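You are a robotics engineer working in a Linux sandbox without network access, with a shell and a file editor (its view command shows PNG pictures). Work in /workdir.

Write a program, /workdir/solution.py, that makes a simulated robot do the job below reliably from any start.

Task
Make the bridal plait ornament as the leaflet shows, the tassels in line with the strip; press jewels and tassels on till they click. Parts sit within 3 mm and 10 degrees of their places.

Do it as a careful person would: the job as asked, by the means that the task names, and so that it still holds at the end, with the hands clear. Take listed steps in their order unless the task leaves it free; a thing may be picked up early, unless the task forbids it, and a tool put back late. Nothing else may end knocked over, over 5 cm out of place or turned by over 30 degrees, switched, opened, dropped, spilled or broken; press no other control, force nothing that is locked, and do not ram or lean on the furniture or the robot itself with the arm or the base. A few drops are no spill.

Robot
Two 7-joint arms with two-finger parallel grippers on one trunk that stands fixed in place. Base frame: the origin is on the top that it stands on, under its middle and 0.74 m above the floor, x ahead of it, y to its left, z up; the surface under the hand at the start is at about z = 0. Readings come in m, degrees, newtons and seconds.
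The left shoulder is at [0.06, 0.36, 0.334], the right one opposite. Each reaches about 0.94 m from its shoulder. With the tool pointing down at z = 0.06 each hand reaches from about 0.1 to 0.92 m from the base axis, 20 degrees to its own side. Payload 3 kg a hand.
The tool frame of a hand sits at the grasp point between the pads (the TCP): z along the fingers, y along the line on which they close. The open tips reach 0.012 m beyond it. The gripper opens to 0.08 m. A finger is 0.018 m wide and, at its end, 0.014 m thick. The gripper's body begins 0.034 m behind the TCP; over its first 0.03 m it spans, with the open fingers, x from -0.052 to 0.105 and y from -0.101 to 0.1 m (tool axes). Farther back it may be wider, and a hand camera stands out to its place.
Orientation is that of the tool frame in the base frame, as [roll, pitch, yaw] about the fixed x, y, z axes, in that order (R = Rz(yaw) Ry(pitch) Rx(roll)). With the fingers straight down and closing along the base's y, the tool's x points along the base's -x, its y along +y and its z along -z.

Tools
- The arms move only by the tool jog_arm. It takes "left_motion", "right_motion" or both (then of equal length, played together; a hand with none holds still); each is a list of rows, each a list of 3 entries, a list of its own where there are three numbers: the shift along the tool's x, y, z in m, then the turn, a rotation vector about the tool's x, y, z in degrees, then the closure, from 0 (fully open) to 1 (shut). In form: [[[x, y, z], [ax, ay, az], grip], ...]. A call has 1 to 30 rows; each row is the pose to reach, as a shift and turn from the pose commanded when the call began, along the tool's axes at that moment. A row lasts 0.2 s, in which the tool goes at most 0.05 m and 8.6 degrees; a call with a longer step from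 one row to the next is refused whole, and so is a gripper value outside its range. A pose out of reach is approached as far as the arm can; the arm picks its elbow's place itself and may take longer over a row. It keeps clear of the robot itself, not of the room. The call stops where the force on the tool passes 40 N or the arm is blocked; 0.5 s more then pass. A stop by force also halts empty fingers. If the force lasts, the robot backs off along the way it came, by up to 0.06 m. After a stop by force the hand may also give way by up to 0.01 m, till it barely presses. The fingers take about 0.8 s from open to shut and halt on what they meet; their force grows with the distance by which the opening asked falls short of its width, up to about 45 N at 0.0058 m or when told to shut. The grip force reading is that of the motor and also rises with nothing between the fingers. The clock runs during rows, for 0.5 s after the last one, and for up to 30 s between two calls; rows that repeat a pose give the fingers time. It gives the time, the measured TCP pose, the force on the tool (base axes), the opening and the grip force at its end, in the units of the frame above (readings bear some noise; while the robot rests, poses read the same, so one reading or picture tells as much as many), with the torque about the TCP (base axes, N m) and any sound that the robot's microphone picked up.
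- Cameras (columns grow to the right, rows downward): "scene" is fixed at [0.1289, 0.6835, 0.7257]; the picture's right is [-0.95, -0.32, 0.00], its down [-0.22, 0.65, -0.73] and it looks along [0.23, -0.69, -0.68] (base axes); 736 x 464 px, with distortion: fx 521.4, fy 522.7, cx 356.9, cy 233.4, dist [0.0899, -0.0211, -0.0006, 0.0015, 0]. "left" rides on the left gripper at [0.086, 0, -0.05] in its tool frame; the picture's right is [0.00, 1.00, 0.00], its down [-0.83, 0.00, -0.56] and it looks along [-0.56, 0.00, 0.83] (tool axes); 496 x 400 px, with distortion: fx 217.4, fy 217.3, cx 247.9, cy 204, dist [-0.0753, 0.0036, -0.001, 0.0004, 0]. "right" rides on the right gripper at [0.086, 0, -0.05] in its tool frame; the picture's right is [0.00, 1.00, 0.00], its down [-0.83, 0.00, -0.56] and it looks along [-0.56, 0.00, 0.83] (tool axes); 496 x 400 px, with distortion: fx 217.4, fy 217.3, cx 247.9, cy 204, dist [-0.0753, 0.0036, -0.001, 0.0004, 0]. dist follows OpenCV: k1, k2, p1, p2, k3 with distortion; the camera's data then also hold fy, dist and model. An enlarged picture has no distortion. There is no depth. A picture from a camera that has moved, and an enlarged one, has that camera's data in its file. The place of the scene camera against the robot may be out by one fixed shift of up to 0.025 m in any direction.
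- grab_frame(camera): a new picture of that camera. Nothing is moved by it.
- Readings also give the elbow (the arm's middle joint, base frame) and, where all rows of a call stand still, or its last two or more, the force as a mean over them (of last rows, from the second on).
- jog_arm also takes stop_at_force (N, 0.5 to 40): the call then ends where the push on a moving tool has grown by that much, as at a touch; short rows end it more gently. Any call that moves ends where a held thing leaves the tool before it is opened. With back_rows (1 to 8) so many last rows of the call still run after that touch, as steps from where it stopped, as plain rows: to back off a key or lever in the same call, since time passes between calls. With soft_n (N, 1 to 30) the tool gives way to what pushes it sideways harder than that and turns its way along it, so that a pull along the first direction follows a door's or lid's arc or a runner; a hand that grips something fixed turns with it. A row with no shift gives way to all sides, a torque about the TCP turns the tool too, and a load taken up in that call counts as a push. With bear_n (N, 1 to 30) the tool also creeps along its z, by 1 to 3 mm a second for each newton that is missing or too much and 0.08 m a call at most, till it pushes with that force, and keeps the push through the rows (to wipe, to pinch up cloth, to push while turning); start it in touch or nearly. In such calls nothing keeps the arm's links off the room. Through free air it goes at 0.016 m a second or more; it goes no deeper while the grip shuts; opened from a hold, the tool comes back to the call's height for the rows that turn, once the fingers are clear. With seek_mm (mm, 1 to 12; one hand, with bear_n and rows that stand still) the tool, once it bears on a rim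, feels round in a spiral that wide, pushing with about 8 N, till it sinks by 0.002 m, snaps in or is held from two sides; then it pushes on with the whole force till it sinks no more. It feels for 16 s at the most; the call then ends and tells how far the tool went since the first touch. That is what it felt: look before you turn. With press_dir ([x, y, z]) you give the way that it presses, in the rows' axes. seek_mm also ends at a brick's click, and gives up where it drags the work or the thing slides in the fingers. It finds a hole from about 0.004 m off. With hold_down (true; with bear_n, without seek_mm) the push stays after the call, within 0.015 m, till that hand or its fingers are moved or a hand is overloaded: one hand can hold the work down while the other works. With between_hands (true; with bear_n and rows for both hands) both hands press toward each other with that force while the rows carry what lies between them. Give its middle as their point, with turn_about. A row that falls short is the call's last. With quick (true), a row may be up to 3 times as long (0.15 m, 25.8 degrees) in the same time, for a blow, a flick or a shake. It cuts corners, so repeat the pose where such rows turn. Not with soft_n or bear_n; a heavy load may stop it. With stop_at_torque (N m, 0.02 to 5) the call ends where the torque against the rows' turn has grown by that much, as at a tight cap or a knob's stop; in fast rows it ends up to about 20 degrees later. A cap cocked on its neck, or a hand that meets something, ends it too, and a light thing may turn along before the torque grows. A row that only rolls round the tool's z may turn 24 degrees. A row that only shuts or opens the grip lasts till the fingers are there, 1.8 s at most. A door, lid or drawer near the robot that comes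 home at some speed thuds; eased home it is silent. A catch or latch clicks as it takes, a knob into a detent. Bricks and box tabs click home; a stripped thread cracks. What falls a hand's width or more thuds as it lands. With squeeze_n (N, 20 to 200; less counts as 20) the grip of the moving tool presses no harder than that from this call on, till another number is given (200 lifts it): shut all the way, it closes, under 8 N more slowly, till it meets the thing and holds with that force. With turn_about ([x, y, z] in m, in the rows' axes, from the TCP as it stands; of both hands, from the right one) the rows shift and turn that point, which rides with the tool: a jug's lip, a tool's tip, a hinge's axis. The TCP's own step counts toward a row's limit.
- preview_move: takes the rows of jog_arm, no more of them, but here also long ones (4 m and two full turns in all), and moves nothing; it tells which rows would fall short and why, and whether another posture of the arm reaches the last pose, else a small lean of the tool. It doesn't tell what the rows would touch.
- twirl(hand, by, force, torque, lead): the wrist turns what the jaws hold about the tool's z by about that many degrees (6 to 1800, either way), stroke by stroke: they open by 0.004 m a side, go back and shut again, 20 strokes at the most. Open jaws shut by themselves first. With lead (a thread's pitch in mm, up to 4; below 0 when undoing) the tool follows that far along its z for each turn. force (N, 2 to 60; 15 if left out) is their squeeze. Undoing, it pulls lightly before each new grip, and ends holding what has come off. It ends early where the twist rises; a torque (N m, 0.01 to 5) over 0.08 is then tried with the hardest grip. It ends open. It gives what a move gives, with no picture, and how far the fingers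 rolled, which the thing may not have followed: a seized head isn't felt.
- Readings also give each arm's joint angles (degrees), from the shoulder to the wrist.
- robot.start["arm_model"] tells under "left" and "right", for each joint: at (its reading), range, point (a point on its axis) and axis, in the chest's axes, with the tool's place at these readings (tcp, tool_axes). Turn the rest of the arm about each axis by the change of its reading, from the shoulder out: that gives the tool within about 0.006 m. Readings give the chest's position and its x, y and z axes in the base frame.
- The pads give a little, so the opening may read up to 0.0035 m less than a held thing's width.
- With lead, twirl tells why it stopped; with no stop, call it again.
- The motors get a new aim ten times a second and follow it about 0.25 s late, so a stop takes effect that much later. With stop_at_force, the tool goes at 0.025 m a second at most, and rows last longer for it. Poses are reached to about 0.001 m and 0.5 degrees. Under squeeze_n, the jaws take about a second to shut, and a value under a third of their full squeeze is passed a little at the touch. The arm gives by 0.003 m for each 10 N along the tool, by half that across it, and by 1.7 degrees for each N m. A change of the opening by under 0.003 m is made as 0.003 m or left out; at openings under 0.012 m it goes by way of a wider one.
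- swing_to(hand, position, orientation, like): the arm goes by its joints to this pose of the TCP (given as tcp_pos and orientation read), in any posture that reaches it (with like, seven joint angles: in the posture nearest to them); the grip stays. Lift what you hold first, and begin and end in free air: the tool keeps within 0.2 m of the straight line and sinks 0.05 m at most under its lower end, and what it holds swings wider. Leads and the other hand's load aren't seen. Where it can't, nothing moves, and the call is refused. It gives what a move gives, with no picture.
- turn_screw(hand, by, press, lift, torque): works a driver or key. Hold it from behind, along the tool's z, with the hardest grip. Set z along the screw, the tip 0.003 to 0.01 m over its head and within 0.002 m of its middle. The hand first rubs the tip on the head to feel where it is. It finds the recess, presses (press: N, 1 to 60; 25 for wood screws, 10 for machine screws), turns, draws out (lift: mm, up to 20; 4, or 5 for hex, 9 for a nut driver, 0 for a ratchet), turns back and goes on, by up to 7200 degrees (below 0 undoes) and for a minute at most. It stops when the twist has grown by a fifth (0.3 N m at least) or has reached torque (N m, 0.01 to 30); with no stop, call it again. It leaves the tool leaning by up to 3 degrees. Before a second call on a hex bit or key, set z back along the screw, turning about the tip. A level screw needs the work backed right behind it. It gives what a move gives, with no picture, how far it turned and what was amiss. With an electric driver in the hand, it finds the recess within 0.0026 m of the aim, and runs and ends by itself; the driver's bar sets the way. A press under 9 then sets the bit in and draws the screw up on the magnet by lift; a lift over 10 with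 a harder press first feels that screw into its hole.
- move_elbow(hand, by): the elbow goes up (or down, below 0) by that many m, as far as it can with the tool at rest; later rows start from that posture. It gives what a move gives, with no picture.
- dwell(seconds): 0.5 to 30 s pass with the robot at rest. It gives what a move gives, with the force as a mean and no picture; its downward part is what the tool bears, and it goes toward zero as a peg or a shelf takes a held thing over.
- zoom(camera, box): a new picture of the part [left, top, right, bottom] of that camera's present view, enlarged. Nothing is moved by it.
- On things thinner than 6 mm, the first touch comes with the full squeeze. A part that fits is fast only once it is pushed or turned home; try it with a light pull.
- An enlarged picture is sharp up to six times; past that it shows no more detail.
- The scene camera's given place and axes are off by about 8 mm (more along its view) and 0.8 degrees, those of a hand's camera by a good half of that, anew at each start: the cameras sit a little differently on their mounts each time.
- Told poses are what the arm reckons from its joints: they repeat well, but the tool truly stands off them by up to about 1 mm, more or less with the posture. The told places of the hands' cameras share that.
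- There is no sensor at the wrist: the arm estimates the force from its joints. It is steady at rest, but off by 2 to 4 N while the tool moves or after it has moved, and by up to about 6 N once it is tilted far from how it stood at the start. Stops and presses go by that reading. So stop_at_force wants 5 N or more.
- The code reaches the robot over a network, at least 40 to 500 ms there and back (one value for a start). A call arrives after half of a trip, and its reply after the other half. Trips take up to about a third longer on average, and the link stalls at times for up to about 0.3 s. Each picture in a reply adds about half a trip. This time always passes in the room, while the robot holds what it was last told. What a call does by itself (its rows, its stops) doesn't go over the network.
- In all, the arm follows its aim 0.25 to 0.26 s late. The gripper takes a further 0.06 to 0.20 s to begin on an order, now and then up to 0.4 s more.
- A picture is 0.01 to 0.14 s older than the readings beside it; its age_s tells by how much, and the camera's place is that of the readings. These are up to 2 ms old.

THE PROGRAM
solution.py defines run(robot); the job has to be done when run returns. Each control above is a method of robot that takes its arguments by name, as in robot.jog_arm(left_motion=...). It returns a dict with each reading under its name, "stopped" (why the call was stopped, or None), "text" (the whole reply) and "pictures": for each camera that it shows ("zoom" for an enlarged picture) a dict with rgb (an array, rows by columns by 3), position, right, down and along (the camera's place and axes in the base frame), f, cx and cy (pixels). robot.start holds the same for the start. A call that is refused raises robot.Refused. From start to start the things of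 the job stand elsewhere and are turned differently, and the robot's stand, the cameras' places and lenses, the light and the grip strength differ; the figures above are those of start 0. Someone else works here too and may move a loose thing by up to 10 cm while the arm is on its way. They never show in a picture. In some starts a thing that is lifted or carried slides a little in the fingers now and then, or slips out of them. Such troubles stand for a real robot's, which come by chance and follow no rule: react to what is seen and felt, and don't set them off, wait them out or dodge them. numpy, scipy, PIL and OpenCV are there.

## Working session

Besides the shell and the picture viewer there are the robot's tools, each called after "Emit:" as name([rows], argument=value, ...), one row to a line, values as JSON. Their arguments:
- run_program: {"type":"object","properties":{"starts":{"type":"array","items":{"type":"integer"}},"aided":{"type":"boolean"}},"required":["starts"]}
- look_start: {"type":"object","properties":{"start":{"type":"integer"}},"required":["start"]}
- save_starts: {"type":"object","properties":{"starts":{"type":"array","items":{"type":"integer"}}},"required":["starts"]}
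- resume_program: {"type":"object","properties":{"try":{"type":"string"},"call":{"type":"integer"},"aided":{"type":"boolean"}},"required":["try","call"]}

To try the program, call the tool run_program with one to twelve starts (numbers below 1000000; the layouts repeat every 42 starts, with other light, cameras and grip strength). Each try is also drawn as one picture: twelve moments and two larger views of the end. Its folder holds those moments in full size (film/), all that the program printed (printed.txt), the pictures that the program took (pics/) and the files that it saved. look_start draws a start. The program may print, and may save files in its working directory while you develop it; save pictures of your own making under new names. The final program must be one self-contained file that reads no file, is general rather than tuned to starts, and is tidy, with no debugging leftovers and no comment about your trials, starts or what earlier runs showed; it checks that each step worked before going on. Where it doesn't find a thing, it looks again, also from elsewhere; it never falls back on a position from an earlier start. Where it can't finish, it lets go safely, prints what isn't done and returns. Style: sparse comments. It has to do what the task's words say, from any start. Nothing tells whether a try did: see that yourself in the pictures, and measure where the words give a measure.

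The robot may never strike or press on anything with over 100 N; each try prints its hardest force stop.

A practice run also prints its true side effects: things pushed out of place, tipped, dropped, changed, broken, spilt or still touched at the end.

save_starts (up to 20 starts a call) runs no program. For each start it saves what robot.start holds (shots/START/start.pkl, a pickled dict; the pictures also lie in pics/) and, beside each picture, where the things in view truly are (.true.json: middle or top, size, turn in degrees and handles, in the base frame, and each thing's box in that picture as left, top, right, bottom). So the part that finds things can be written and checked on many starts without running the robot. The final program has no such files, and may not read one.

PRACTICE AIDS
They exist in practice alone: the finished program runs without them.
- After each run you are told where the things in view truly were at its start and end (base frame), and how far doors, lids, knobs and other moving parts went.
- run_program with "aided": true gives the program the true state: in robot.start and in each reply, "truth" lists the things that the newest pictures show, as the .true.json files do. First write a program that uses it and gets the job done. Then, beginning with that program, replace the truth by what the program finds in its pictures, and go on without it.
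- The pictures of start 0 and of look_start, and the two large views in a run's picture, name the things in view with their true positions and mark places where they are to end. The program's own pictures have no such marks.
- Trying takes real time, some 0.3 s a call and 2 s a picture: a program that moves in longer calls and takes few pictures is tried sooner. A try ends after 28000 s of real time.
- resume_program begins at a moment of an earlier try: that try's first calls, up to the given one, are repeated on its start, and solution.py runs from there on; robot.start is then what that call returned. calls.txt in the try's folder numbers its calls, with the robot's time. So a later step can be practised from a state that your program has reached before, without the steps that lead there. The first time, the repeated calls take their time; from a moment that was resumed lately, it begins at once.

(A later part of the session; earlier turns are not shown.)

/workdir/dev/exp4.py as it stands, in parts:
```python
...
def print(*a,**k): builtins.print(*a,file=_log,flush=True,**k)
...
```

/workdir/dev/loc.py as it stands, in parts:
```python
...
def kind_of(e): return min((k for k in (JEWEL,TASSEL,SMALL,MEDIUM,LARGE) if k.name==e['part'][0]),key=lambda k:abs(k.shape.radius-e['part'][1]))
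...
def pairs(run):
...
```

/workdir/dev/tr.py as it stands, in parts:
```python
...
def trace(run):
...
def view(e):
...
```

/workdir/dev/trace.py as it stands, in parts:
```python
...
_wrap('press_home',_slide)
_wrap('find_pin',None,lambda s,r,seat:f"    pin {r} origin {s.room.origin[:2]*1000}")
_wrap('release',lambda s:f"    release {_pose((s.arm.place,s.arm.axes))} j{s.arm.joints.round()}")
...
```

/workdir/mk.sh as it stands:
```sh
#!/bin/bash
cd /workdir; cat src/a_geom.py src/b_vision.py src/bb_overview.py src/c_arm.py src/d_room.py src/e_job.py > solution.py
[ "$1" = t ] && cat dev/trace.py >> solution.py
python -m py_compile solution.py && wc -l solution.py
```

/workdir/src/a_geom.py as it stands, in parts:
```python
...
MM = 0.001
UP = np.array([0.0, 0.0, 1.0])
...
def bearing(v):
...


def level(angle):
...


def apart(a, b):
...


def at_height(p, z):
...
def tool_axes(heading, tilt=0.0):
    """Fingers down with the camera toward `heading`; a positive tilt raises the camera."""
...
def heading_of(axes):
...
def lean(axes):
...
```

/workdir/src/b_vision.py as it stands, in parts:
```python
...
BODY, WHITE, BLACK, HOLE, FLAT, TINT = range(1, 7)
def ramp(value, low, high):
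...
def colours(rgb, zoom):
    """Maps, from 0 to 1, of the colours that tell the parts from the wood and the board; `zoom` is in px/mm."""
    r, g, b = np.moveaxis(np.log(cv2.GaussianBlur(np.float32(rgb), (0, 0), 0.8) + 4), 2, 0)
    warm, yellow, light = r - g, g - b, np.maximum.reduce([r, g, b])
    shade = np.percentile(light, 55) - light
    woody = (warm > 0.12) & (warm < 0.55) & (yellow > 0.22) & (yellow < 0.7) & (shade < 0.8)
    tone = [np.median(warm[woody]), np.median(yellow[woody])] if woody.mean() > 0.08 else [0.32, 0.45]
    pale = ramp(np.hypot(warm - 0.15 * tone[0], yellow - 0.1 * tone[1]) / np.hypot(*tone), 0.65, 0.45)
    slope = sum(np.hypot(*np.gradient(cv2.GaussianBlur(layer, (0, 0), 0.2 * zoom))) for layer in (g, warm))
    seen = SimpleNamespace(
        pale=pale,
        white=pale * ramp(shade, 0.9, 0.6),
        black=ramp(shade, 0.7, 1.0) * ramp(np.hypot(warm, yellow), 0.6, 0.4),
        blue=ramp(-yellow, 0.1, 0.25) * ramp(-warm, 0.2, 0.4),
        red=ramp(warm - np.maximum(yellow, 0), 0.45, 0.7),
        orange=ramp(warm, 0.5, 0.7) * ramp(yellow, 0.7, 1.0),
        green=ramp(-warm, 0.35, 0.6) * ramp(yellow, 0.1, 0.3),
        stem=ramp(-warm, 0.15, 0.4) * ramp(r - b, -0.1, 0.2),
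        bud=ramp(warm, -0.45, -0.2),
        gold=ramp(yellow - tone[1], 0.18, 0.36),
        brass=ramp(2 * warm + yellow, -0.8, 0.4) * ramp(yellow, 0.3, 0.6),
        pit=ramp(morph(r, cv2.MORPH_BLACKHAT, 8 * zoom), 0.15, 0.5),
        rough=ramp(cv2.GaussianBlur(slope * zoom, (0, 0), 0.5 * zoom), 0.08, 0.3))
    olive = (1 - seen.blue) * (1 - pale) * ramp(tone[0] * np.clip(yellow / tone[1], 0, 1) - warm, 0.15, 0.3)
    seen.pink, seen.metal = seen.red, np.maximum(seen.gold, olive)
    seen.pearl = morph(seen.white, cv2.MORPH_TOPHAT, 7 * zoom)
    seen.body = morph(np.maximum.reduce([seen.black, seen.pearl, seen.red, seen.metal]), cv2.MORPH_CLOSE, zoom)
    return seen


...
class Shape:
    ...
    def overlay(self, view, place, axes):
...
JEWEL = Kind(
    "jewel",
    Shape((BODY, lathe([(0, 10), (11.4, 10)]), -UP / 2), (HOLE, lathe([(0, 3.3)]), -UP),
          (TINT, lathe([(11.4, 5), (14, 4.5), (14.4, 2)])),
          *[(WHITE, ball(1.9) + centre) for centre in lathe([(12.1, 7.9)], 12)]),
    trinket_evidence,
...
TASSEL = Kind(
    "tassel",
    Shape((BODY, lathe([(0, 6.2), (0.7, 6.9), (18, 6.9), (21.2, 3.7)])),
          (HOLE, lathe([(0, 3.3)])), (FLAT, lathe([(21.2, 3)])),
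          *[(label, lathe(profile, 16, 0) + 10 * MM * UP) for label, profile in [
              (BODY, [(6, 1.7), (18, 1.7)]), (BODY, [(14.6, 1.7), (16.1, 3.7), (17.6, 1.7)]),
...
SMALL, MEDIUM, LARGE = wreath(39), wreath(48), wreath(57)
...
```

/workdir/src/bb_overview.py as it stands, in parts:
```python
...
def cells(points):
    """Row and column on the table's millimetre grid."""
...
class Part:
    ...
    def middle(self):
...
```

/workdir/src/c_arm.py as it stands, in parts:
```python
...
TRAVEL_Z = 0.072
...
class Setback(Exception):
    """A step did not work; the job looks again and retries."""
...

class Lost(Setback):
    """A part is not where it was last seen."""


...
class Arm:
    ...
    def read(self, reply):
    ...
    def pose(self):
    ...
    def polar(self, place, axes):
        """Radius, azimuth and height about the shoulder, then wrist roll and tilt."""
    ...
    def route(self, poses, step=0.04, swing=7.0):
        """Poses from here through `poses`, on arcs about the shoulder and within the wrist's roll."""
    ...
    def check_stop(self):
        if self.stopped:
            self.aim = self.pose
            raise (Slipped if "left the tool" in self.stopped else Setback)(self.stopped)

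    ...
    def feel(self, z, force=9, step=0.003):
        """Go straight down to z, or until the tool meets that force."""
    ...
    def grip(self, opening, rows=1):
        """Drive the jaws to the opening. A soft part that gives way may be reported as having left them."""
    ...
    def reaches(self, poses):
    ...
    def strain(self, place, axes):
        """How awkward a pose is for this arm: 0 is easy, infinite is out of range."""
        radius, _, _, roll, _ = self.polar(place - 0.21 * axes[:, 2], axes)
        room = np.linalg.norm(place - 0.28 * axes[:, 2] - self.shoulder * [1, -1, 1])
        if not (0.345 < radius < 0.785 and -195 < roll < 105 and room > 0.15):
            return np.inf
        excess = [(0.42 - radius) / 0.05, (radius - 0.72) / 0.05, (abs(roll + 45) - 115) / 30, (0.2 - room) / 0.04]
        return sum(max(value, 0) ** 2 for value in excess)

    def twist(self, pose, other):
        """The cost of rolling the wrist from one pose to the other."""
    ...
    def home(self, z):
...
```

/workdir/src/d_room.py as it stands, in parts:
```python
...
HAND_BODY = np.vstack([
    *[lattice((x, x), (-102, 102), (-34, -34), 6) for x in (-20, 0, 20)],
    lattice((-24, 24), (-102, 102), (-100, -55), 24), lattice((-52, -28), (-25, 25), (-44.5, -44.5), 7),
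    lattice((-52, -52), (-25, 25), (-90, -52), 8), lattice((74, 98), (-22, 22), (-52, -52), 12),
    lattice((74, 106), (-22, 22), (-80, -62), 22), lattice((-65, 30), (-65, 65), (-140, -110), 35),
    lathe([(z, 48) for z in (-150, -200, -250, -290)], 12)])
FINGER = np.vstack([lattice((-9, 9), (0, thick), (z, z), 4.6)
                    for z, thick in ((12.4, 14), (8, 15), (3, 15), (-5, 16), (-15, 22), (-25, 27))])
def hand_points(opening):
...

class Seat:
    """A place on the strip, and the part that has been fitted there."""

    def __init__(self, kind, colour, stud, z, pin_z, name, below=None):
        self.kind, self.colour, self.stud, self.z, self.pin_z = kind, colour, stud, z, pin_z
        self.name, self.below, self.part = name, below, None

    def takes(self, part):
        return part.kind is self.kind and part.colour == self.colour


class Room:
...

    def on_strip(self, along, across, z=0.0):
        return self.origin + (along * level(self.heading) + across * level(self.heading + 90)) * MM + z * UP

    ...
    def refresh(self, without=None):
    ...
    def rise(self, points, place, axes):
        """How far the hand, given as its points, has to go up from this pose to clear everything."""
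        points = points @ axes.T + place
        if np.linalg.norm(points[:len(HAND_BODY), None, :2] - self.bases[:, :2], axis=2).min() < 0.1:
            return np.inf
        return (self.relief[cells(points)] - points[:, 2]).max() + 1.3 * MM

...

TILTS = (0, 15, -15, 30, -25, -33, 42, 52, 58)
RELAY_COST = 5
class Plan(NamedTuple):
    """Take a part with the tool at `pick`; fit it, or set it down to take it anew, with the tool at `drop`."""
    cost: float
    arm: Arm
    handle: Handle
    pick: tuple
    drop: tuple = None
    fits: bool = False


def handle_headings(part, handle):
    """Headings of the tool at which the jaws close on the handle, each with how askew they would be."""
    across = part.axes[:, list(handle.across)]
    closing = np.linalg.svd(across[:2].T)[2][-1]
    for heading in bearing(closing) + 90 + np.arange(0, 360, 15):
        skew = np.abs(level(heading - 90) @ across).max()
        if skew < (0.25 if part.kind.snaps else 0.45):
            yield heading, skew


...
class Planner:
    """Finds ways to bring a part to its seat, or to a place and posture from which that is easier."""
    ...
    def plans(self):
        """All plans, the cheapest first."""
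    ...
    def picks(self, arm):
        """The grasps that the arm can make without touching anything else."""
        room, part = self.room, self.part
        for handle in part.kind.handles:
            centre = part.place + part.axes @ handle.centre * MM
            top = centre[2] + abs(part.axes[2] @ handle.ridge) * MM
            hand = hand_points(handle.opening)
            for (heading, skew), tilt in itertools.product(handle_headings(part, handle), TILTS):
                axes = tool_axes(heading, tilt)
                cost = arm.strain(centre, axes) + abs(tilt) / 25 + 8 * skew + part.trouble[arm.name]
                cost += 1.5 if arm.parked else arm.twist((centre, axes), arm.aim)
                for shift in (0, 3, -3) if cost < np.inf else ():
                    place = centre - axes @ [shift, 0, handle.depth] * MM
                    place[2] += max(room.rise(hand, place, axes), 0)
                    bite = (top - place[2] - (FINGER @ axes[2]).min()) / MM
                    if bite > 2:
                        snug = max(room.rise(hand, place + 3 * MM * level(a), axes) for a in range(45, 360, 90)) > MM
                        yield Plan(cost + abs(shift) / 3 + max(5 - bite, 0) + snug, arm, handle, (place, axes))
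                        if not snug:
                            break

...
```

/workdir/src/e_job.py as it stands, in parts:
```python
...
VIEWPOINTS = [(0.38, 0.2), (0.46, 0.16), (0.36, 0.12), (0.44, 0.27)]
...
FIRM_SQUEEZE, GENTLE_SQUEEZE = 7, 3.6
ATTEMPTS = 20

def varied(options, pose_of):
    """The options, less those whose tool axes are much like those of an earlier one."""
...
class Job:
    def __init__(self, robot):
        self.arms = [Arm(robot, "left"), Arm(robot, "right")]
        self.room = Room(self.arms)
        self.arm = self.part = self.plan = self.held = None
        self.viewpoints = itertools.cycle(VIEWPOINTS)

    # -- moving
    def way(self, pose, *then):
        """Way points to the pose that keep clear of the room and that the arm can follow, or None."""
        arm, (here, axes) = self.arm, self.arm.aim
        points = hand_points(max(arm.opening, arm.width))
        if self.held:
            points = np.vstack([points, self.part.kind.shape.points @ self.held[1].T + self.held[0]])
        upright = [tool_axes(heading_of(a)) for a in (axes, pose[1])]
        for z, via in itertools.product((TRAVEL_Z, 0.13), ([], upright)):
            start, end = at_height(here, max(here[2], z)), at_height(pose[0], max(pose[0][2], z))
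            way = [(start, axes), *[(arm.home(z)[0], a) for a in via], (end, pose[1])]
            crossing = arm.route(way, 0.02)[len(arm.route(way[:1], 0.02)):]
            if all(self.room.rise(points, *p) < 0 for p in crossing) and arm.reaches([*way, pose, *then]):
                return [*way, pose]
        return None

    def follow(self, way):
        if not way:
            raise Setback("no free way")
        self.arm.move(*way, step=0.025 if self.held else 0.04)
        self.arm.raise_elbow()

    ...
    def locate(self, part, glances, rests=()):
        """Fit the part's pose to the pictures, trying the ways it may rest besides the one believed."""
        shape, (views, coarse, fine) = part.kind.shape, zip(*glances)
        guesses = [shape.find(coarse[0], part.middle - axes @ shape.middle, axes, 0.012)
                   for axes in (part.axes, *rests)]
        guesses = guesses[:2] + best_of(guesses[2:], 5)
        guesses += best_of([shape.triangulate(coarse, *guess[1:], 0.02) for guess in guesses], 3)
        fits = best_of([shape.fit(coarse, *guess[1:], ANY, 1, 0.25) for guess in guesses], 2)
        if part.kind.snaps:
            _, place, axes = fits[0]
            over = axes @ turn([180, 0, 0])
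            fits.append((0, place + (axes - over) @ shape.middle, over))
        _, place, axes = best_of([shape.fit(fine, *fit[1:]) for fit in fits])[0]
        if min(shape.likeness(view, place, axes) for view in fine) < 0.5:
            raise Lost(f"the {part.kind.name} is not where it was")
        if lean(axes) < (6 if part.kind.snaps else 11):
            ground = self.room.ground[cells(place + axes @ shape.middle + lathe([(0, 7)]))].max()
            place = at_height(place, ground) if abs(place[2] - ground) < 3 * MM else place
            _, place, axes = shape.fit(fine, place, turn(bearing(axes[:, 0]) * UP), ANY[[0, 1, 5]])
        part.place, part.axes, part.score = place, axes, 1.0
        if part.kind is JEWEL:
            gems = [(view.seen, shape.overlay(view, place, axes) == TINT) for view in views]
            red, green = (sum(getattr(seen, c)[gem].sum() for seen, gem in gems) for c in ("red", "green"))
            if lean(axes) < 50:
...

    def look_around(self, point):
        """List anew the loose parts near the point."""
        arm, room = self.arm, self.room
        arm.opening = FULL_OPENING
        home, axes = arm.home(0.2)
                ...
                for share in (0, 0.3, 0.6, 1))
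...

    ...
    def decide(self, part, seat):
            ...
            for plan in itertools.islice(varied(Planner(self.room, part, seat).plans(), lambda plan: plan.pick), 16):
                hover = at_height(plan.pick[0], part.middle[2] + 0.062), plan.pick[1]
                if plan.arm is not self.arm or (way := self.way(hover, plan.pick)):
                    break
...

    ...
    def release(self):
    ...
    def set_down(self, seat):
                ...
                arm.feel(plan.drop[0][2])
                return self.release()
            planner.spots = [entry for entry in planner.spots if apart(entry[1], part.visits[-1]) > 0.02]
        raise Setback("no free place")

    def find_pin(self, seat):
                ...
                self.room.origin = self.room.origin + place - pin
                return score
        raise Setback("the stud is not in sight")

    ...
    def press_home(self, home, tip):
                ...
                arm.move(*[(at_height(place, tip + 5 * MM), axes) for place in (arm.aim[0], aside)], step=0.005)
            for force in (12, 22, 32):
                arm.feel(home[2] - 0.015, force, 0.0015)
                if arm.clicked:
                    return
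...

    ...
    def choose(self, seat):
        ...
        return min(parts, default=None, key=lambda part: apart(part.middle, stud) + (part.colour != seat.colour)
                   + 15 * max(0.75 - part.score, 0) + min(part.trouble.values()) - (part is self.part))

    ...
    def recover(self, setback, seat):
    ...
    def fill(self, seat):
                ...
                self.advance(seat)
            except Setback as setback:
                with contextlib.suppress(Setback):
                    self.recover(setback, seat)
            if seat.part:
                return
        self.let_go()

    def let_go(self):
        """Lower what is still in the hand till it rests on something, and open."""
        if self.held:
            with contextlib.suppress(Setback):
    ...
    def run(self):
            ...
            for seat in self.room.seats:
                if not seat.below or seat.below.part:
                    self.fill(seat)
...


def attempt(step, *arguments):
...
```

View /workdir/dev/t.png

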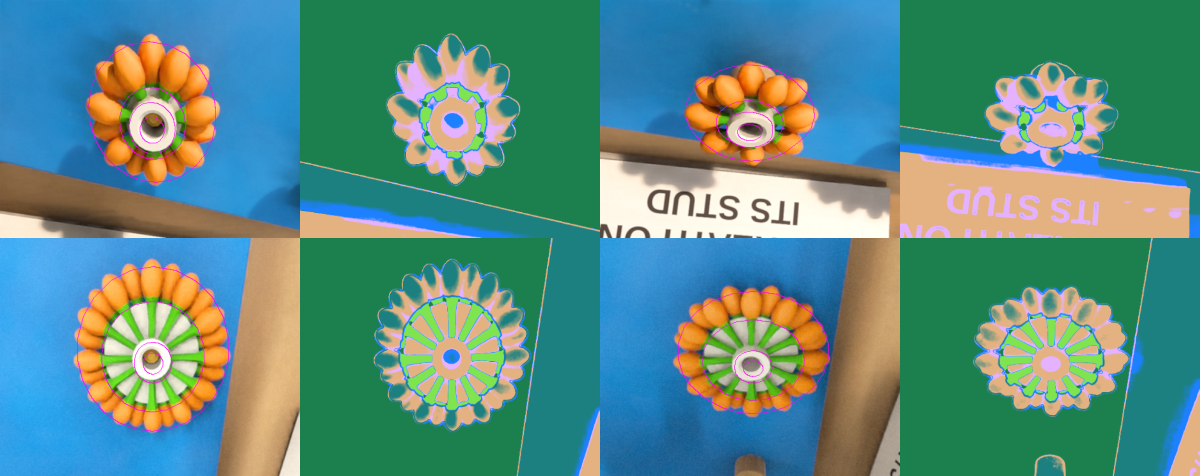

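```bash
cd /workdir && cat dev/tr.py; cat src/bb_overview.py; cat > dev/col.py <<'E'
import sys; sys.argv=['x']
exec(open('/workdir/dev/loc.py').read())
for f in sorted(glob.glob('/workdir/runs/02[357]*/trace.pkl')):
    run=f.split('/')[-2]; done=0
    for es in pairs(run):
        e=es[0]
        if e['part'][0]!='wreath' or done>=1: continue
        v=view(e); k=kind_of(e); m=k.shape.overlay(v,e['part'][2],e['part'][3])
        r,g,b=np.moveaxis(np.log(cv2.GaussianBlur(np.float32(v.rgb),(0,0),.8)+4),2,0); w,y=r-g,g-b
        o=cv2.erode(np.uint8(m==BODY),np.ones((15,15)))>0
        if np.median(y[o])<.6: continue
        o&=(w>.2)&(y>.3); wood=(cv2.dilate(np.uint8(m>0),np.ones((61,61)))==0)&(w>.12)&(y>.22)
        P=lambda a:np.percentile(a,[5,50,95]) if len(a) else ''
        print(run,'orange',P(w[o]),P(y[o]),P(r[o]),'wood',P(w[wood]),P(y[wood]),P(r[wood])); done+=1
E
python dev/col.py
```

```text
exec(open('/workdir/dev/lib.py').read())
def trace(run):
    f=open(glob.glob(f'/workdir/runs/{run}*/trace.pkl')[0],'rb'); out=[]
    while 1:
        try: out.append(pickle.load(f))
        except Exception: return out
def view(e):
    p=dict(e['pic']); p['rgb']=cv2.imdecode(p['rgb'],1); return View(p,e['mount'])
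if __name__=='__main__' and sys.argv[0].endswith('tr.py'):
    T=trace(sys.argv[1]); ims=[]
    for e in T:
        if str(e['n']) in sys.argv[3:] or e['tag'] in sys.argv[3:] or any('-' in a and int(a.split('-')[0])<=e['n']<=int(a.split('-')[1]) for a in sys.argv[3:]):
            im=gam(view(e).rgb); k=300/max(im.shape); im=cv2.resize(im,None,fx=k,fy=k,interpolation=cv2.INTER_AREA); cv2.putText(im,f"{e['n']} {e['tag']}",(3,14),0,.5,(255,255,0)); ims.append(im)
    sheet(ims[:30],int(sys.argv[2]))

# ---------------------------------------------------------------- the table seen from above

GRID_CORNER, GRID = np.array([-0.1, -0.8]), (800, 1500)


def cells(points):
    """Row and column on the table's millimetre grid."""
    index = np.clip(np.rint((points[..., :2] - GRID_CORNER) / MM).astype(np.int32), 0, np.int32(GRID) - 1)
    return index[..., 0], index[..., 1]


def spot(cell, z=0.0):
    return at_height(GRID_CORNER + np.array(cell) * MM, z)


def fill(grid, points, value):
    return cv2.fillConvexPoly(grid, cv2.convexHull(np.column_stack(cells(points)[::-1])), float(value))


def ring_mean(image, inner, outer):
    r = np.hypot(*np.mgrid[-int(outer):int(outer) + 1, -int(outer):int(outer) + 1])
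    kernel = np.float32((r >= inner) & (r <= outer))
    return cv2.filter2D(image, -1, kernel / kernel.sum())


def peaks(score, floor, spacing):
    while (top := cv2.minMaxLoc(score))[1] > floor:
        yield top[1], top[3][::-1]
        cv2.circle(score, top[3], spacing, 0, -1)


def blobs(mask, least):
    """Connected areas of at least so many cells, the largest first."""
    _, labels, stats, _ = cv2.connectedComponentsWithStats(np.uint8(mask))
    return [labels == i + 1 for i in np.argsort(-stats[1:, 4]) if stats[i + 1, 4] >= least]


class Part:
    def __init__(self, kind, colour, middle, axes, score):
        self.kind, self.colour, self.score = kind, colour, score
        self.place, self.axes = middle - axes @ kind.shape.middle, axes
        self.trouble, self.visits = {"left": 0, "right": 0}, []

    @property
    def pose(self):
        return self.place, self.axes

    @property
    def middle(self):
        return self.place + self.axes @ self.kind.shape.middle

    @property
    def pieces(self):
        return [piece @ self.axes.T + self.place for piece in self.kind.shape.pieces]


class Overview:
    """Pictures from one place, laid out on the table's grid as colour maps."""

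    def __init__(self, views):
        self.eye = views[0].place
        names = "pale white black blue red pink orange green stem gold metal pearl body".split()
        maps = {name: np.zeros(GRID, np.float32) for name in names}
        for view in views:
            corners = np.float32([[0, 0], [1, 0], [1, 1], [0, 1]]) * np.float32(view.rgb.shape[1::-1])
            ground = np.array([view.hit(corner, BOARD_Z) for corner in corners])
            warp = cv2.getPerspectiveTransform(corners, np.float32((ground[:, :2] - GRID_CORNER)[:, ::-1] / MM))
            seen = vars(colours(view.rgb, view.scale(ground.mean(0)) * MM))
            for name in names:
                cv2.warpPerspective(np.float32(seen[name]), warp, GRID[::-1], maps[name],
                                    borderMode=cv2.BORDER_TRANSPARENT)
        self.seen = SimpleNamespace(**maps)

    def at(self, cell, z):
        """The point at height z that shows in this cell."""
        return self.eye + (spot(cell, BOARD_Z) - self.eye) * (self.eye[2] - z) / (self.eye[2] - BOARD_Z)

    def lying_at(self, cell):
        """The middle of a small part that shows in this cell, on the board or on the table."""
        around = self.seen.blue[cells(spot(cell) + lathe([(0, 20)]))]
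        return self.at(cell, 0.009 + BOARD_Z * (around.mean() > 0.45))

    def shown(self, points):
        return self.eye + (points - self.eye) * (self.eye[2] - BOARD_Z) / (self.eye[2] - points[..., 2:])

    def strips(self):
        """Middle and heading of the long green area on the board; its broad end is the tail."""
        for blob in blobs(morph(self.seen.green, cv2.MORPH_CLOSE, 5) > 0.5, 8000):
            points = np.argwhere(blob)
            mean = points.mean(0)
            axis = np.linalg.eigh(np.cov(points.T))[1][:, 1]
            low, high = np.percentile((points - mean) @ axis, [0.1, 99.9])
            if abs(high - low - STRIP_LENGTH) < 30:
                yield at_height(self.at(mean + axis * (low + high) / 2, STRIP_Z), 0), bearing(axis * (low + high))

    def wreaths(self):
        seen = self.seen
        hub = morph(ring_mean(seen.white, 3, 6), cv2.MORPH_DILATE, 9)
        for _, kind, colour, _ in PATTERN:
            r, buds = kind.shape.radius / MM, getattr(seen, colour)
            score = np.minimum(ring_mean(buds, r - 7, r - 1) - ring_mean(buds, r + 2, r + 5), 2 * hub)
            stems = ring_mean(seen.stem, r - 14, r - 10) - ring_mean(seen.stem, r - 8, r - 3)
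            for top, cell in peaks(np.minimum(score + stems / 2, 0.4 + 5 * stems), 0.55, 40):
                yield Part(kind, colour, self.at(cell, PEG_Z + 6 * MM), np.eye(3), top)

    def tassels(self):
        brush = ring_mean(self.seen.black, 0, 10) - ring_mean(self.seen.black, 21, 25)
        metal = ring_mean(self.seen.metal * (1 - self.seen.green), 0, 5)
        for top, cell in peaks(brush, 0.5, 18):
            def gilding(yaw):
                return metal[cells(spot(cell) - np.outer([0.02, 0.026, 0.045, 0.051], level(yaw)))].mean()
            yaw = max(range(0, 360, 4), key=gilding)
            if gilding(yaw) > 0.55:
                yield Part(TASSEL, None, self.lying_at(cell) - 0.021 * level(yaw), turn(yaw * UP), top)

    def jewels(self, others):
        seen, free = self.seen, np.ones(GRID, np.float32)
        for part in others:
            for piece in part.pieces:
                fill(free, self.shown(piece), 0)
        solid = seen.body * (1 - seen.green) * (1 - seen.red) * morph(free, cv2.MORPH_ERODE, 5)
        gems = {colour: ring_mean(getattr(seen, colour) * (1 - seen.stem), 0, 5) for colour in ("red", "green")}
        crown = np.minimum(np.maximum(*gems.values()), 1.5 * ring_mean(seen.pearl, 6, 10))
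        lump = ring_mean(solid, 0, 10) - ring_mean(solid, 14, 18) + 0.3 * crown
        lump = np.minimum(lump, 1.2 * ring_mean(seen.gold * solid, 0, 9) + 2 * crown)
        for top, cell in peaks(np.maximum(lump, crown), 0.5, 17):
            window = np.s_[cell[0] - 4:cell[0] + 5, cell[1] - 4:cell[1] + 5]
            colour = max(gems, key=lambda c: gems[c][window].sum()) if crown[window].max(initial=0) > 0.45 else None
            yield Part(JEWEL, colour, self.lying_at(cell), np.eye(3), top)

    def parts(self, fitted):
        found = distinct([*self.wreaths(), *self.tassels()], fitted)
        return found + distinct(self.jewels(found + fitted), fitted)


def distinct(parts, known=()):
    """The parts, less the known ones and weaker sightings of the same thing."""
    kept = list(known)
    for part in sorted(parts, key=lambda part: -part.score):
        if all(other.kind.name != part.kind.name or apart(other.middle, part.middle) > 0.016 for other in kept):
            kept.append(part)
    return kept[len(known):]

025_start0 orange [0.77 0.87 1.04] [1.11 1.86 2.11] [4.09 4.68 4.95] wood [0.29 0.32 0.34] [0.33 0.43 0.47] [4.09 4.38 4.5 ]
025_start1 orange [0.85 0.91 1.06] [1.31 1.96 2.31] [4.26 4.84 5.08] wood [0.3  0.34 0.37] [0.35 0.45 0.52] [4.19 4.52 4.63]
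025_start6 orange [0.84 0.9  1.11] [1.11 1.94 2.2 ] [3.99 4.58 4.94] wood [0.29 0.31 0.35] [0.41 0.49 0.55] [3.89 4.26 4.62]
027_start10 orange [0.75 0.8  1.04] [1.23 1.98 2.2 ] [4.24 4.86 5.12] wood [0.25 0.27 0.3 ] [0.42 0.47 0.53] [4.25 4.57 4.63]
027_start15 orange [0.63 0.79 1.04] [1.23 1.86 2.29] [4.82 5.44 5.56] wood [0.35 0.38 0.43] [0.41 0.45 0.5 ] [4.18 4.78 5.24]
027_start16 orange [0.72 0.79 0.98] [1.46 1.79 2.03] [4.72 5.23 5.44] wood [0.26 0.27 0.28] [0.36 0.39 0.41] [4.58 4.86 4.99]
027_start22 orange [0.76 0.84 1.03] [1.52 2.   2.24] [4.54 5.09 5.33] wood [0.29 0.31 0.34] [0.42 0.46 0.5 ] [4.42 4.71 4.85]
027_start23 orange [0.45 0.81 1.14] [0.83 1.9  2.54] [4.84 5.44 5.56] wood [0.32 0.39 0.42] [0.37 0.53 0.59] [3.83 4.63 4.81]
027_start25 orange [0.85 0.91 1.13] [1.08 1.88 2.2 ] [3.92 4.56 4.8 ] wood [0.3  0.33 0.36] [0.4  0.47 0.53] [3.86 4.35 4.58]
027_start3 orange [0.82 0.89 1.1 ] [1.29 2.04 2.36] [4.37 4.99 5.29] wood [0.34 0.38 0.44] [0.41 0.49 0.56] [3.75 4.1  4.59]
027_start9 orange [0.73 0.79 0.98] [1.42 1.94 2.25] [4.6  5.21 5.4 ] wood [0.25 0.28 0.32] [0.37 0.46 0.52] [3.66 4.4  4.83]
```

```bash
cd /workdir && python - <<'E'
import re
p='src/b_vision.py'; s=open(p).read()
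s=s.replace("""    seen = SimpleNamespace(
        pale=pale,""","""    clipped = ramp(r, 5.45, 5.55) * ramp(warm, 0.15, 0.35)
    seen = SimpleNamespace(
        pale=pale,""")
s=s.replace("red=ramp(warm - np.maximum(yellow, 0), 0.45, 0.7)","red=ramp(warm + 0.15 * clipped - np.maximum(yellow, 0), 0.45, 0.7)")
s=s.replace("orange=ramp(warm, 0.5, 0.7)","orange=ramp(warm + 0.3 * clipped, 0.48, 0.66)")
open(p,'w').write(s)
E
python dev/loc.py 027_start23,027_start15 wreath | cut -c1-100 | awk 'NR<3 || /LOST/ || NR%6==0'
python - <<'E'
import cv2,numpy as np
out=[]
for s in range(44):
  for c in ('left','right'):
    im=np.float32(cv2.imread(f'/workdir/shots/{s}/pics/000_{c}.png'))[...,::-1]
    r,g,b=np.moveaxis(np.log(cv2.GaussianBlur(im,(0,0),.8)+4),2,0); w,y=r-g,g-b
    m=(w>.12)&(w<.55)&(y>.22)&(y<.7)
    out.append((s,c[0],np.median(r[m]),np.median(w[m]),np.median(y[m])))
for i,n in ((2,'bright'),(3,'warm'),(4,'yellow')):
    o=sorted(out,key=lambda x:x[i]); print(n,[f"{x[0]}{x[1]}:{x[i]:.2f}" for x in o[:5]+o[-6:]])
E
```

```text
027_start23 92  [ 0.4 -0.5 -0. ] lean 0/0 [0.7, 0.66] 0.6s
027_start23 103  [ 0.5 -0.5 -0. ] lean 0/0 [0.69, 0.65] 0.7s
027_start23 147  [ 0.4 -0.3 -0. ] lean 0/0 [0.69, 0.65] 0.6s
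027_start23 213  [ 0.4 -0.4 -0. ] lean 0/0 [0.69, 0.65] 0.5s
027_start23 290  [ 0.5 -0.5 -0. ] lean 0/0 [0.9, 0.83] 0.6s
027_start23 370  [ 1.1 -0.8 -0. ] lean 0/0 [0.82, 0.78] 0.9s
027_start15 138  [-0.  -0.2 -0. ] lean 0/0 [0.9, 0.83] 0.7s
027_start15 208  [-0.3 -0.3 -0. ] lean 0/0 [0.74, 0.73] 0.8s
027_start15 274  [-0.2 -0.3 -0. ] lean 0/0 [0.74, 0.73] 0.6s
bright ['32r:4.22', '0r:4.44', '4r:4.49', '11r:4.49', '37r:4.52', '5l:5.16', '39l:5.17', '31l:5.18', '15l:5.21', '18l:5.22', '40l:5.32']
warm ['2l:0.19', '7r:0.23', '42l:0.25', '31r:0.26', '42r:0.26', '3r:0.38', '10r:0.38', '19l:0.39', '15r:0.39', '6r:0.40', '30l:0.40']
yellow ['7r:0.27', '2l:0.37', '37l:0.40', '26l:0.41', '14l:0.41', '21l:0.57', '33r:0.57', '30l:0.57', '6r:0.61', '20r:0.62', '10r:0.62']
```

```bash
cd /workdir && cp -r src bak/src2 && cat > dev/ed.py <<'E'
def ed(p,*pairs):
    p='/workdir/src/'+p if '/' not in p else p; s=open(p).read()
    for a,b in zip(pairs[::2],pairs[1::2]):
        assert s.count(a)==1,(s.count(a),a)
        s=s.replace(a,b)
    open(p,'w').write(s)
E
python - <<'E'
exec(open('/workdir/dev/ed.py').read())
ed('b_vision.py','''    fits: bool = False

    @property
    def opening(self):
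        return min(self.width + 9, 80) * MM
''','''    fits: bool = False
    aside: float = 0

    @property
    def opening(self):
        return min(self.width + 2 * abs(self.aside) + 9, 80) * MM

    def rakes(self):
        """The same grasp begun off centre, so that one finger of the open jaws draws the part in."""
        return [self._replace(fits=False, aside=side * (75 - self.width) / 2) for side in (1, -1)]
''')
ed('c_arm.py','''class Lost(Setback):''','''class Mishap(Setback):
    """The room is not as it was mapped: the hand met something hard, or a stud is gone."""


class Lost(Setback):''',
'''            raise (Slipped if "left the tool" in self.stopped else Setback)(self.stopped)''',
'''            raise (Slipped if "left the tool" in self.stopped else Mishap)(self.stopped)''',
'''        radius, _, _, roll, _ = self.polar(place - 0.21 * axes[:, 2], axes)
''','''        radius, azimuth, _, roll, _ = self.polar(place - 0.21 * axes[:, 2], axes)
        fold = radius + 0.13 * max(-axes[:, 2] @ level(azimuth), 0)
''',
"0.345 < radius < 0.785 and","fold > 0.345 and radius < 0.785 and",
"(0.42 - radius)","(0.42 - fold)")
ed('d_room.py','''FINGER = np''','''GUARDED = np.flatnonzero((np.abs(HAND_BODY[:, :2]) < [0.026, 0.015]).any(1) | (HAND_BODY[:, 2] < -0.1))
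FINGER = np''',
'''        if np.linalg.norm(points[:len(HAND_BODY), None, :2] - self.bases[:, :2], axis=2).min() < 0.1:
            return np.inf
''','''        if np.linalg.norm((points[GUARDED] - self.base(place))[:, :2], axis=1).min() < 0.105:
            return np.inf
''',
'''    def on_strip(self''','''    def base(self, point):
        return self.bases[int(point[1] < 0)]

    def berth(self, point):
        """The nearest place where the hand can turn freely beside an arm's base."""
        base = self.base(point)
        return point + max(0.215 - apart(point, base), 0) * level(bearing(point - base))

    def on_strip(self''',
'''def handle_headings(part, handle):''','''def handle_headings(part, handle, step):''',
"90 + np.arange(0, 360, 15)","90 + np.arange(0, 360, step)",
'''        for handle in part.kind.handles:
            centre''','''        handles, step = part.kind.handles, 15
        if apart(part.middle, room.base(part.middle)) < 0.145:
            handles, step = handles + [rake for handle in handles for rake in handle.rakes()], 5
        for handle in handles:
            shifts = (0, 3, -3, 6, -6, 9, -9, 12, -12) if handle.aside else (0, 3, -3)
            centre''',
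"handle_headings(part, handle), TILTS","handle_headings(part, handle, step), TILTS",
'''                cost += 1.5 if arm.parked else arm.twist((centre, axes), arm.aim)
                for shift in (0, 3, -3) if cost < np.inf else ():
                    place = centre - axes @ [shift, 0, handle.depth] * MM
''','''                cost += abs(handle.aside) / 7 + (1.5 if arm.parked else arm.twist((centre, axes), arm.aim))
                for shift in shifts if cost < np.inf else ():
                    place = centre - axes @ [shift, handle.aside, handle.depth] * MM
''',
"-33, 42, 52, 58)","-33, 42, 47, 52, 58)")
ed('e_job.py','''            way = [(start, axes), *[(arm.home(z)[0], a) for a in via], (end, pose[1])]
            crossing''','''            way = [(start, axes), *via(z), (end, pose[1])]
            crossing''')
s=open('/workdir/src/e_job.py').read()
a=s.index("        upright = [tool_axes"); b=s.index("    def follow")
s=s[:a]+'''        for z in (TRAVEL_Z, 0.13):
            start, end = [(at_height(place, max(place[2], z)), axes) for place, axes in (arm.aim, pose)]
            out, back = [(room.berth(place), axes) for place, axes in (start, end)]
            upright = [(arm.home(z)[0], tool_axes(heading_of(axes))) for _, axes in (start, end)]
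            for way in ([start, end], [start, out, back, end], [start, out, *upright, back, end]):
                crossing = arm.route(way, 0.02)[len(arm.route([start], 0.02)):]
                if all(room.rise(points, *p) < 0 for p in crossing) and arm.reaches([*way, pose, *then]):
                    return [*way, pose]
        return None

'''+s[b:]
open('/workdir/src/e_job.py','w').write(s)
ed('e_job.py',"        arm, (here, axes) = self.arm, self.arm.aim\n","        arm, room = self.arm, self.room\n",
"for view in fine) < 0.5:","for view in fine) < (0.5 if part.kind.snaps else 0.35):",
'''                hover = at_height(plan.pick[0], part.middle[2] + 0.062), plan.pick[1]
                if plan.arm is not self.arm or (way := self.way(hover, plan.pick)):''',
'''                hover, lifted = [(at_height(plan.pick[0], z), plan.pick[1]) for z in (part.middle[2] + 0.062, 0.085)]
                if plan.arm is not self.arm or (way := self.way(hover, plan.pick, lifted)):''',
'''            self.held = None
            arm.grip(handle.opening)
            raise''','''            self.release()
            raise''',
'''            for force in (12, 22, 32):
                arm.feel(home[2] - 0.015, force, 0.0015)
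''','''            for force in (12, 21, 27, 32, 32):
                with contextlib.suppress(Setback):
                    arm.feel(home[2] - 0.015, force, 0.018 / force)
''',
'''min(part.trouble.values()) - (part is self.part))''','''sum(part.trouble.values()) / 8 - (part is self.part))''')
E
cat > dev/pl.py <<'E'
exec(open('/workdir/dev/lib.py').read())
KINDS=(JEWEL,TASSEL,SMALL,MEDIUM,LARGE)
def mkpart(p):
    k=min((k for k in KINDS if k.name==p[0]),key=lambda k:abs(k.shape.radius-p[1])); return Part(k,p[2],p[3]+p[4]@k.shape.middle,p[4],p[5])
def ps(p): return f"{(p[0]*1000).round()} h{heading_of(p[1])%360:.0f} t{np.degrees(np.arctan2(p[1][2,0],-p[1][2,2])):.0f}"
def load(f):
    d=pickle.load(open(f,'rb')); J=Job(SimpleNamespace(start=pickle.load(open('/workdir/shots/0/start.pkl','rb')))); R=J.room
    R.tall=np.float32(d['tall']); R.origin,R.heading=d['strip']; R.loose=[mkpart(p) for p in d['loose']]
    for s,p in zip(R.seats,d['seats']): s.part=p and mkpart(p)
    J.part=next((q for q,p in zip(R.loose,d['loose']) if p[6]),None); J.held=d['held']
    for a in J.arms:
        a.parked=a.name!=d['arm']; a.reaches=lambda *a:True
        if not a.parked: a.aim=d['aim']; J.arm=a
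    R.refresh(); return J,R.seats[d['seat']]
def show(J,part,seat,n=6):
    t0=time.time(); print(part.kind.name,part.middle*1000,f"lean {lean(part.axes):.0f} axis {bearing(part.axes[:,2]):.0f}")
    for p in itertools.islice(varied(Planner(J.room,part,seat).plans(),lambda p:p.pick),n):
        print(f"  {p.cost:.1f} {p.arm.name} w{p.handle.width} {((part.place+part.axes@p.handle.centre*MM-p.pick[0])@p.pick[1]*1000).round()} {ps(p.pick)} -> {p.fits} {ps(p.drop)} {time.time()-t0:.1f}s")
if sys.argv[0].endswith('pl.py'):
    for r in sys.argv[1:]:
        J,seat=load(sorted(glob.glob(f'/workdir/runs/{r}*.pkl'))[0]); show(J,J.part,seat)
E
python dev/pl.py 027_start10/dump 027_start16/dump 027_start23/dump
```

```text
jewel [174.94 306.35   7.2 ] lean 0 axis 0
  11.0 right w20 [ 6.  0. 17.] [177. 303.  23.] h300 t-33 -> False [142. 172.  24.] h300 t-33 1.6s
  11.6 right w20 [ 4.  0. 18.] [181. 307.  23.] h10 t-33 -> False [146. 175.  24.] h0 t-33 2.0s
  11.5 right w20 [ 6. -0. 17.] [179. 307.  23.] h5 t-33 -> False [144. 175.  24.] h0 t-33 2.0s
  12.4 right w20 [ 8. -0. 15.] [176. 306.  23.] h355 t-33 -> False [141. 175.  24.] h0 t-33 2.3s
  13.3 right w20 [  4. -27.  15.] [171. 279.  21.] h345 t-25 -> False [143. 147.  21.] h0 t-25 2.9s
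  13.4 right w20 [-6. 27. 14.] [184. 280.  20.] h190 t42 -> False [145. 147.  20.] h180 t42 3.1s
jewel [ 178.28 -352.28    9.88] lean 92 axis 41
  16.6 left w20 [-1. 28.  8.] [ 196. -374.   16.] h211 t52 -> False [ 375. -278.   28.] h180 t-25 0.9s
  17.3 left w20 [ 0. 28. 10.] [ 198. -373.   16.] h211 t47 -> False [ 375. -278.   29.] h180 t-33 1.1s
  18.5 right w20 [-5. 27. 11.] [ 199. -371.   21.] h221 t47 -> False [ 409. -245.   29.] h300 t-33 1.4s
  19.9 left w20 [  2. -27.  14.] [ 199. -372.   23.] h36 t-33 -> False [223. -80.  28.] h30 t52 1.8s
  30.8 right w14.5 [-7. -0. 11.] [ 183. -356.   22.] h141 t58 -> False [370.  68.  35.] h270 t0 2.9s
jewel [ 167.53 -347.21    7.2 ] lean 0 axis 0
  17.1 left w20 [ -0. -27.  21.] [ 191. -365.   23.] h30 t-33 -> False [ 294. -343.   36.] h30 t-33 1.1s
  18.1 left w20 [ -0. -28.  21.] [ 189. -367.   23.] h25 t-33 -> False [ 294. -343.   36.] h30 t-33 1.3s
  18.1 left w20 [ -2. -27.  22.] [ 190. -368.   23.] h20 t-33 -> False [ 296. -342.   36.] h30 t-33 1.4s
  18.4 left w20 [ 2. 27. 19.] [ 183. -323.   23.] h345 t-33 -> False [ 279. -298.   36.] h0 t-33 1.6s
  19.6 left w20 [-2. 27. 22.] [ 181. -320.   23.] h360 t-33 -> False [ 284. -298.   36.] h0 t-33 2.3s
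```

```bash
cd /workdir && python - <<'E'
exec(open('/workdir/dev/ed.py').read())
ed('d_room.py','''class Seat:''','''def overlap(point, place, axes):
    """How far (mm) the pads reach down past the point, or within 2 mm of it."""
    (x, _, z), (down_x, _, down_z) = (point - place) @ axes / MM, -axes[2]
    to_tip, to_edge, slope = 12.4 - z, 9 - np.sign(down_x) * x, abs(down_x) + 1e-6
    return min((to_tip + 2 * slope) / down_z, (to_edge + 2 * down_z) / slope, to_tip * down_z + to_edge * slope)


class Seat:''',
"top = centre[2] + abs(part.axes[2] @ handle.ridge) * MM","top = centre + abs(part.axes[2] @ handle.ridge) * MM * UP",
'''                    place[2] += max(room.rise(hand, place, axes), 0)
                    bite = (top - place[2] - (FINGER @ axes[2]).min()) / MM
''','''                    place[2] += np.clip(room.rise(hand, place, axes), 0, 1)
                    bite = overlap(top, place, axes)
''',
"(0, 3, -3, 6, -6, 9, -9, 12, -12)","(0, 3, -3, 6, -6, 8.5, -8.5, 11, -11)")
E
python dev/pl.py 027_start10/dump 027_start16/dump 027_start23/dump
```

```text
jewel [174.94 306.35   7.2 ] lean 0 axis 0
  12.5 right w20 [ 8. -0. 15.] [176. 306.  23.] h355 t-33 -> False [141. 175.  24.] h0 t-33 1.5s
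  13.4 right w20 [-6. 27. 14.] [184. 280.  20.] h190 t42 -> False [145. 147.  20.] h180 t42 1.6s
  14.3 right w20 [  4. -28.  16.] [175. 279.  22.] h355 t-25 -> False [143. 147.  22.] h0 t-25 1.9s
  14.4 right w20 [  4. -27.  15.] [171. 279.  21.] h345 t-25 -> False [143. 147.  21.] h0 t-25 2.1s
  15.2 right w20 [ -3. -28.  13.] [166. 279.  16.] h325 t-25 -> False [264. 322.  29.] h330 t-25 2.2s
jewel [ 178.28 -352.28    9.88] lean 92 axis 41
  16.6 left w20 [-1. 28.  8.] [ 196. -374.   16.] h211 t52 -> False [ 375. -278.   28.] h180 t-25 0.5s
  17.3 left w20 [ 0. 28. 10.] [ 198. -373.   16.] h211 t47 -> False [ 375. -278.   29.] h180 t-33 0.8s
  19.0 left w20 [-7. 27. 11.] [ 197. -374.   22.] h211 t58 -> False [ 369. -278.   28.] h180 t-25 1.1s
  18.7 right w20 [-5. 27. 11.] [ 199. -371.   21.] h221 t47 -> False [ 409. -245.   29.] h300 t-33 1.1s
  22.5 left w20 [  6. -27.  12.] [ 193. -376.   23.] h31 t-33 -> False [222. -81.  28.] h30 t52 1.5s
  30.8 right w14.5 [-7. -0. 11.] [ 183. -356.   22.] h141 t58 -> False [370.  68.  35.] h270 t0 1.9s
jewel [ 167.53 -347.21    7.2 ] lean 0 axis 0
```

```bash
cd /workdir && cat > dev/x.py <<'E'
import sys; sys.argv=['x']
exec(open('/workdir/dev/pl.py').read())
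J,seat=load(sorted(glob.glob('/workdir/runs/027_start23/dump*.pkl'))[0]); R=J.room; P=J.part; R.refresh(without=P)
hand=hand_points(.08); c=P.place+5.7*MM*UP; top=c+5.5*MM*UP; base=R.base(c)
for tilt in (-33,-30,-28,-25,-20,38,42,45,47,50):
    best=[]
    for h in range(0,360,2):
        ax=tool_axes(h,tilt)
        for aside in (27.5,-27.5):
            for sh in np.arange(-14,15,1):
                pl=c-ax@[sh,aside,7]*MM; pts=hand@ax.T+pl
                d=np.linalg.norm((pts[GUARDED]-base)[:,:2],axis=1)
                if d.min()<.098: continue
                pl[2]+=max((R.relief[cells(pts)]-pts[:,2]).max()+1.3*MM,0)
                b=overlap(top,pl,ax)
                if b>2: best.append((round(d.min()*1000,1),h,aside,int(sh),round(b,1),round(pl[2]*1000,1),*(HAND_BODY[GUARDED][d.argmin()]*1000).round()))
    print(tilt,np.array(max(best,default=0)))
r=pickle.load(open('/workdir/runs/029_start23/res.pkl','rb'))
for t in (52,42,30,0,-15,-25,-33):
    o=[]
    for dh in (0,15,30,45,60,75,90):
        ax=tool_axes(180-dh if t>0 else dh,t); v=r['left',.08,t,dh][0]
        o.append(np.linalg.norm((HAND_BODY[GUARDED]@ax.T+[v,0,0])[:,:2],axis=1).min()*1000)
    print(t,np.round(o))
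E
python dev/x.py
```

```text
-33 [102.   32.  -27.5   1.    2.3  23.1 -52.  -12.  -44. ]
-30 [107.2 340.   27.5 -10.    2.4  17.3 -52.   12.  -44. ]
-28 [106.1 342.   27.5 -12.    2.5  16.5 -52.   12.  -44. ]
-25 [103.5 346.   27.5 -14.    2.2  16.3 -52.   12.  -44. ]
-20 0
38 0
42 [100.8 150.  -27.5   8.    3.6  16.5  98.  -11.  -52. ]
45 [103.7 150.  -27.5   7.    2.2  18.6  98.  -11.  -52. ]
47 [104.7 150.  -27.5   4.    2.1  21.   98.  -11.  -52. ]
50 0
52 [105. 105. 106. 107.  nan  nan  nan]
42 [104. 104. 104. 106.  91.  nan  nan]
30 [103. 105. 105. 106.  92.  94. 101.]
0 [ 91.  89.  70.  78.  97.  99. 105.]
-15 [103. 104.  92.  88.  97.  99. 104.]
-25 [104. 105. 105.  99.  96.  98. 102.]
-33 [104. 104. 106. 101.  96.  97. 102.]
```

```bash
cd /workdir && python - <<'E'
exec(open('/workdir/dev/ed.py').read())
ed('d_room.py',"-33, 42, 47, 52, 58)","-33, 42, 52, 58)",
"handles, step = part.kind.handles, 15","handles, step, tilts = part.kind.handles, 15, TILTS",
'''            handles, step = handles + [rake for handle in handles for rake in handle.rakes()], 5
''','''            handles = handles + [rake for handle in handles for rake in handle.rakes()]
            step, tilts = 5, (*TILTS, -29.5, 46)
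''',
"handle_headings(part, handle, step), TILTS","handle_headings(part, handle, step), tilts",
"8.5, -8.5, 11, -11)","8, -8, 10, -10)")
ed('e_job.py','''        self.viewpoints = itertools.cycle(VIEWPOINTS)
''','''        self.viewpoints, self.mishaps = itertools.cycle(VIEWPOINTS), 0
''',
'''                return score
        raise Setback("the stud''','''                return
        raise Mishap("the stud''',
'''            except Setback as setback:
                with contextlib.suppress(Setback):
                    self.recover(setback, seat)
            if seat.part:
                return
        self.let_go()
''','''            except Setback as setback:
                self.mishaps += isinstance(setback, Mishap)
                if self.mishaps >= MISHAPS:
                    break
                attempt(self.recover, setback, seat)
            if seat.part:
                self.mishaps = 0
                break
        self.let_go()
''',
'''            with contextlib.suppress(Setback):
                self.arm.feel(0.0)
            with contextlib.suppress(Setback):
                self.release()
''','''            attempt(self.arm.feel, 0.0)
            attempt(self.release)
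''',
"if not seat.below or seat.below.part:","if self.mishaps < MISHAPS and (not seat.below or seat.below.part):",
"ATTEMPTS = 20","ATTEMPTS, MISHAPS = 20, 4")
E
python dev/pl.py 027_start10/dump 027_start23/dump; sed -i 's/f"    pin {r} origin/f"    pin origin/' dev/trace.py; cat dev/sum.py; ./mk.sh t
```

```text
jewel [174.94 306.35   7.2 ] lean 0 axis 0
  10.5 right w20 [ 0.  0. 12.] [178. 301.  17.] h305 t-30 -> False [143. 170.  18.] h300 t-25 1.6s
  10.5 right w20 [ 0.  0. 12.] [178. 301.  17.] h300 t-30 -> False [143. 170.  18.] h300 t-25 1.6s
  11.0 right w20 [ 0.  0. 12.] [181. 307.  17.] h10 t-30 -> False [145. 175.  18.] h0 t-25 1.9s
  12.5 right w20 [ 8. -0. 15.] [176. 306.  23.] h355 t-33 -> False [141. 175.  24.] h0 t-33 2.0s
  12.8 right w20 [ 5. -0. 16.] [178. 305.  23.] h345 t-30 -> False [142. 175.  24.] h0 t-25 2.1s
  13.4 right w20 [-6. 27. 14.] [184. 280.  20.] h190 t42 -> False [145. 147.  20.] h180 t42 2.2s
jewel [ 167.53 -347.21    7.2 ] lean 0 axis 0
  18.4 left w20 [-4. 27. 15.] [ 187. -325.   17.] h340 t-30 -> False [ 280. -298.   31.] h0 t-25 1.2s
  19.7 left w20 [-5. 28. 15.] [ 186. -324.   17.] h345 t-30 -> False [ 281. -298.   31.] h0 t-25 1.3s
import sys,glob,re
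# condensed log: only seats with something unusual
for f in sorted(glob.glob(f'/workdir/runs/{sys.argv[1]}*/log.txt')):
    L=open(f).read().split('\n'); print('#####',f.split('/')[3],L[-2][:200])
    blocks=[[]]
    for l in L:
        if ' == ' in l: blocks.append([])
        blocks[-1].append(l)
    for b in blocks:
        out=[]
        for l in b:
            n=l.split()[0] if l.split() else ''
            if 'SETBACK' in l: out.append(f"{n}:{l.split('SETBACK ')[1].split(' |')[0][:70]}")
            elif 'RELAY' in l: m=re.search(r'w(\S+) .*?h(\d+) t(\S+) ->.*h(\d+) t(\S+)',l); out.append(f"{n}:relay(w{m[1]} t{m[3]}>{m[5]})")
            elif 'slide(tool)' in l:
                v=[float(x) for x in l.split('[')[1].split(']')[0].split()]; t=re.search(r'tilt (\d+)/(\d+)',l)
                if max(map(abs,v))>1.6 or abs(int(t[1])-int(t[2]))>3: out.append(f"{n}:slide{v}t{t[1]}")
            elif ' loc ' in l and 'true-est' in l:
                v=[float(x) for x in l.split('true-est [')[1].split(']')[0].split()]; a=int(re.search(r'lean (\d+)',l)[1]); t=int(re.search(r'tilt (\d+)',l)[1])
                if max(map(abs,v))>1.7 or abs(a-t)>8: out.append(f"{n}:LOC{v} {a}/{t}")
            elif 'REFUSED' in l or 'Error' in l or ('heard' in l and 'snap' not in l): out.append(l.strip()[:110])
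        st=sum(' stop the force' in l for l in b); tk=sum('FIT' in l for l in b); pv=sum('preview' in l for l in b)
        if st>2: out.append(f'stops={st}')
        if tk>1: out.append(f'fits={tk}')
        if pv>3: out.append(f'previews={pv}')
        if out: print(' ',re.sub(r' +\(real.*| on stud','',b[0].split('== ')[-1])[:22],'|','; '.join(out)[:int(sys.argv[2]) if sys.argv[2:] else 600])
1540 solution.py
```

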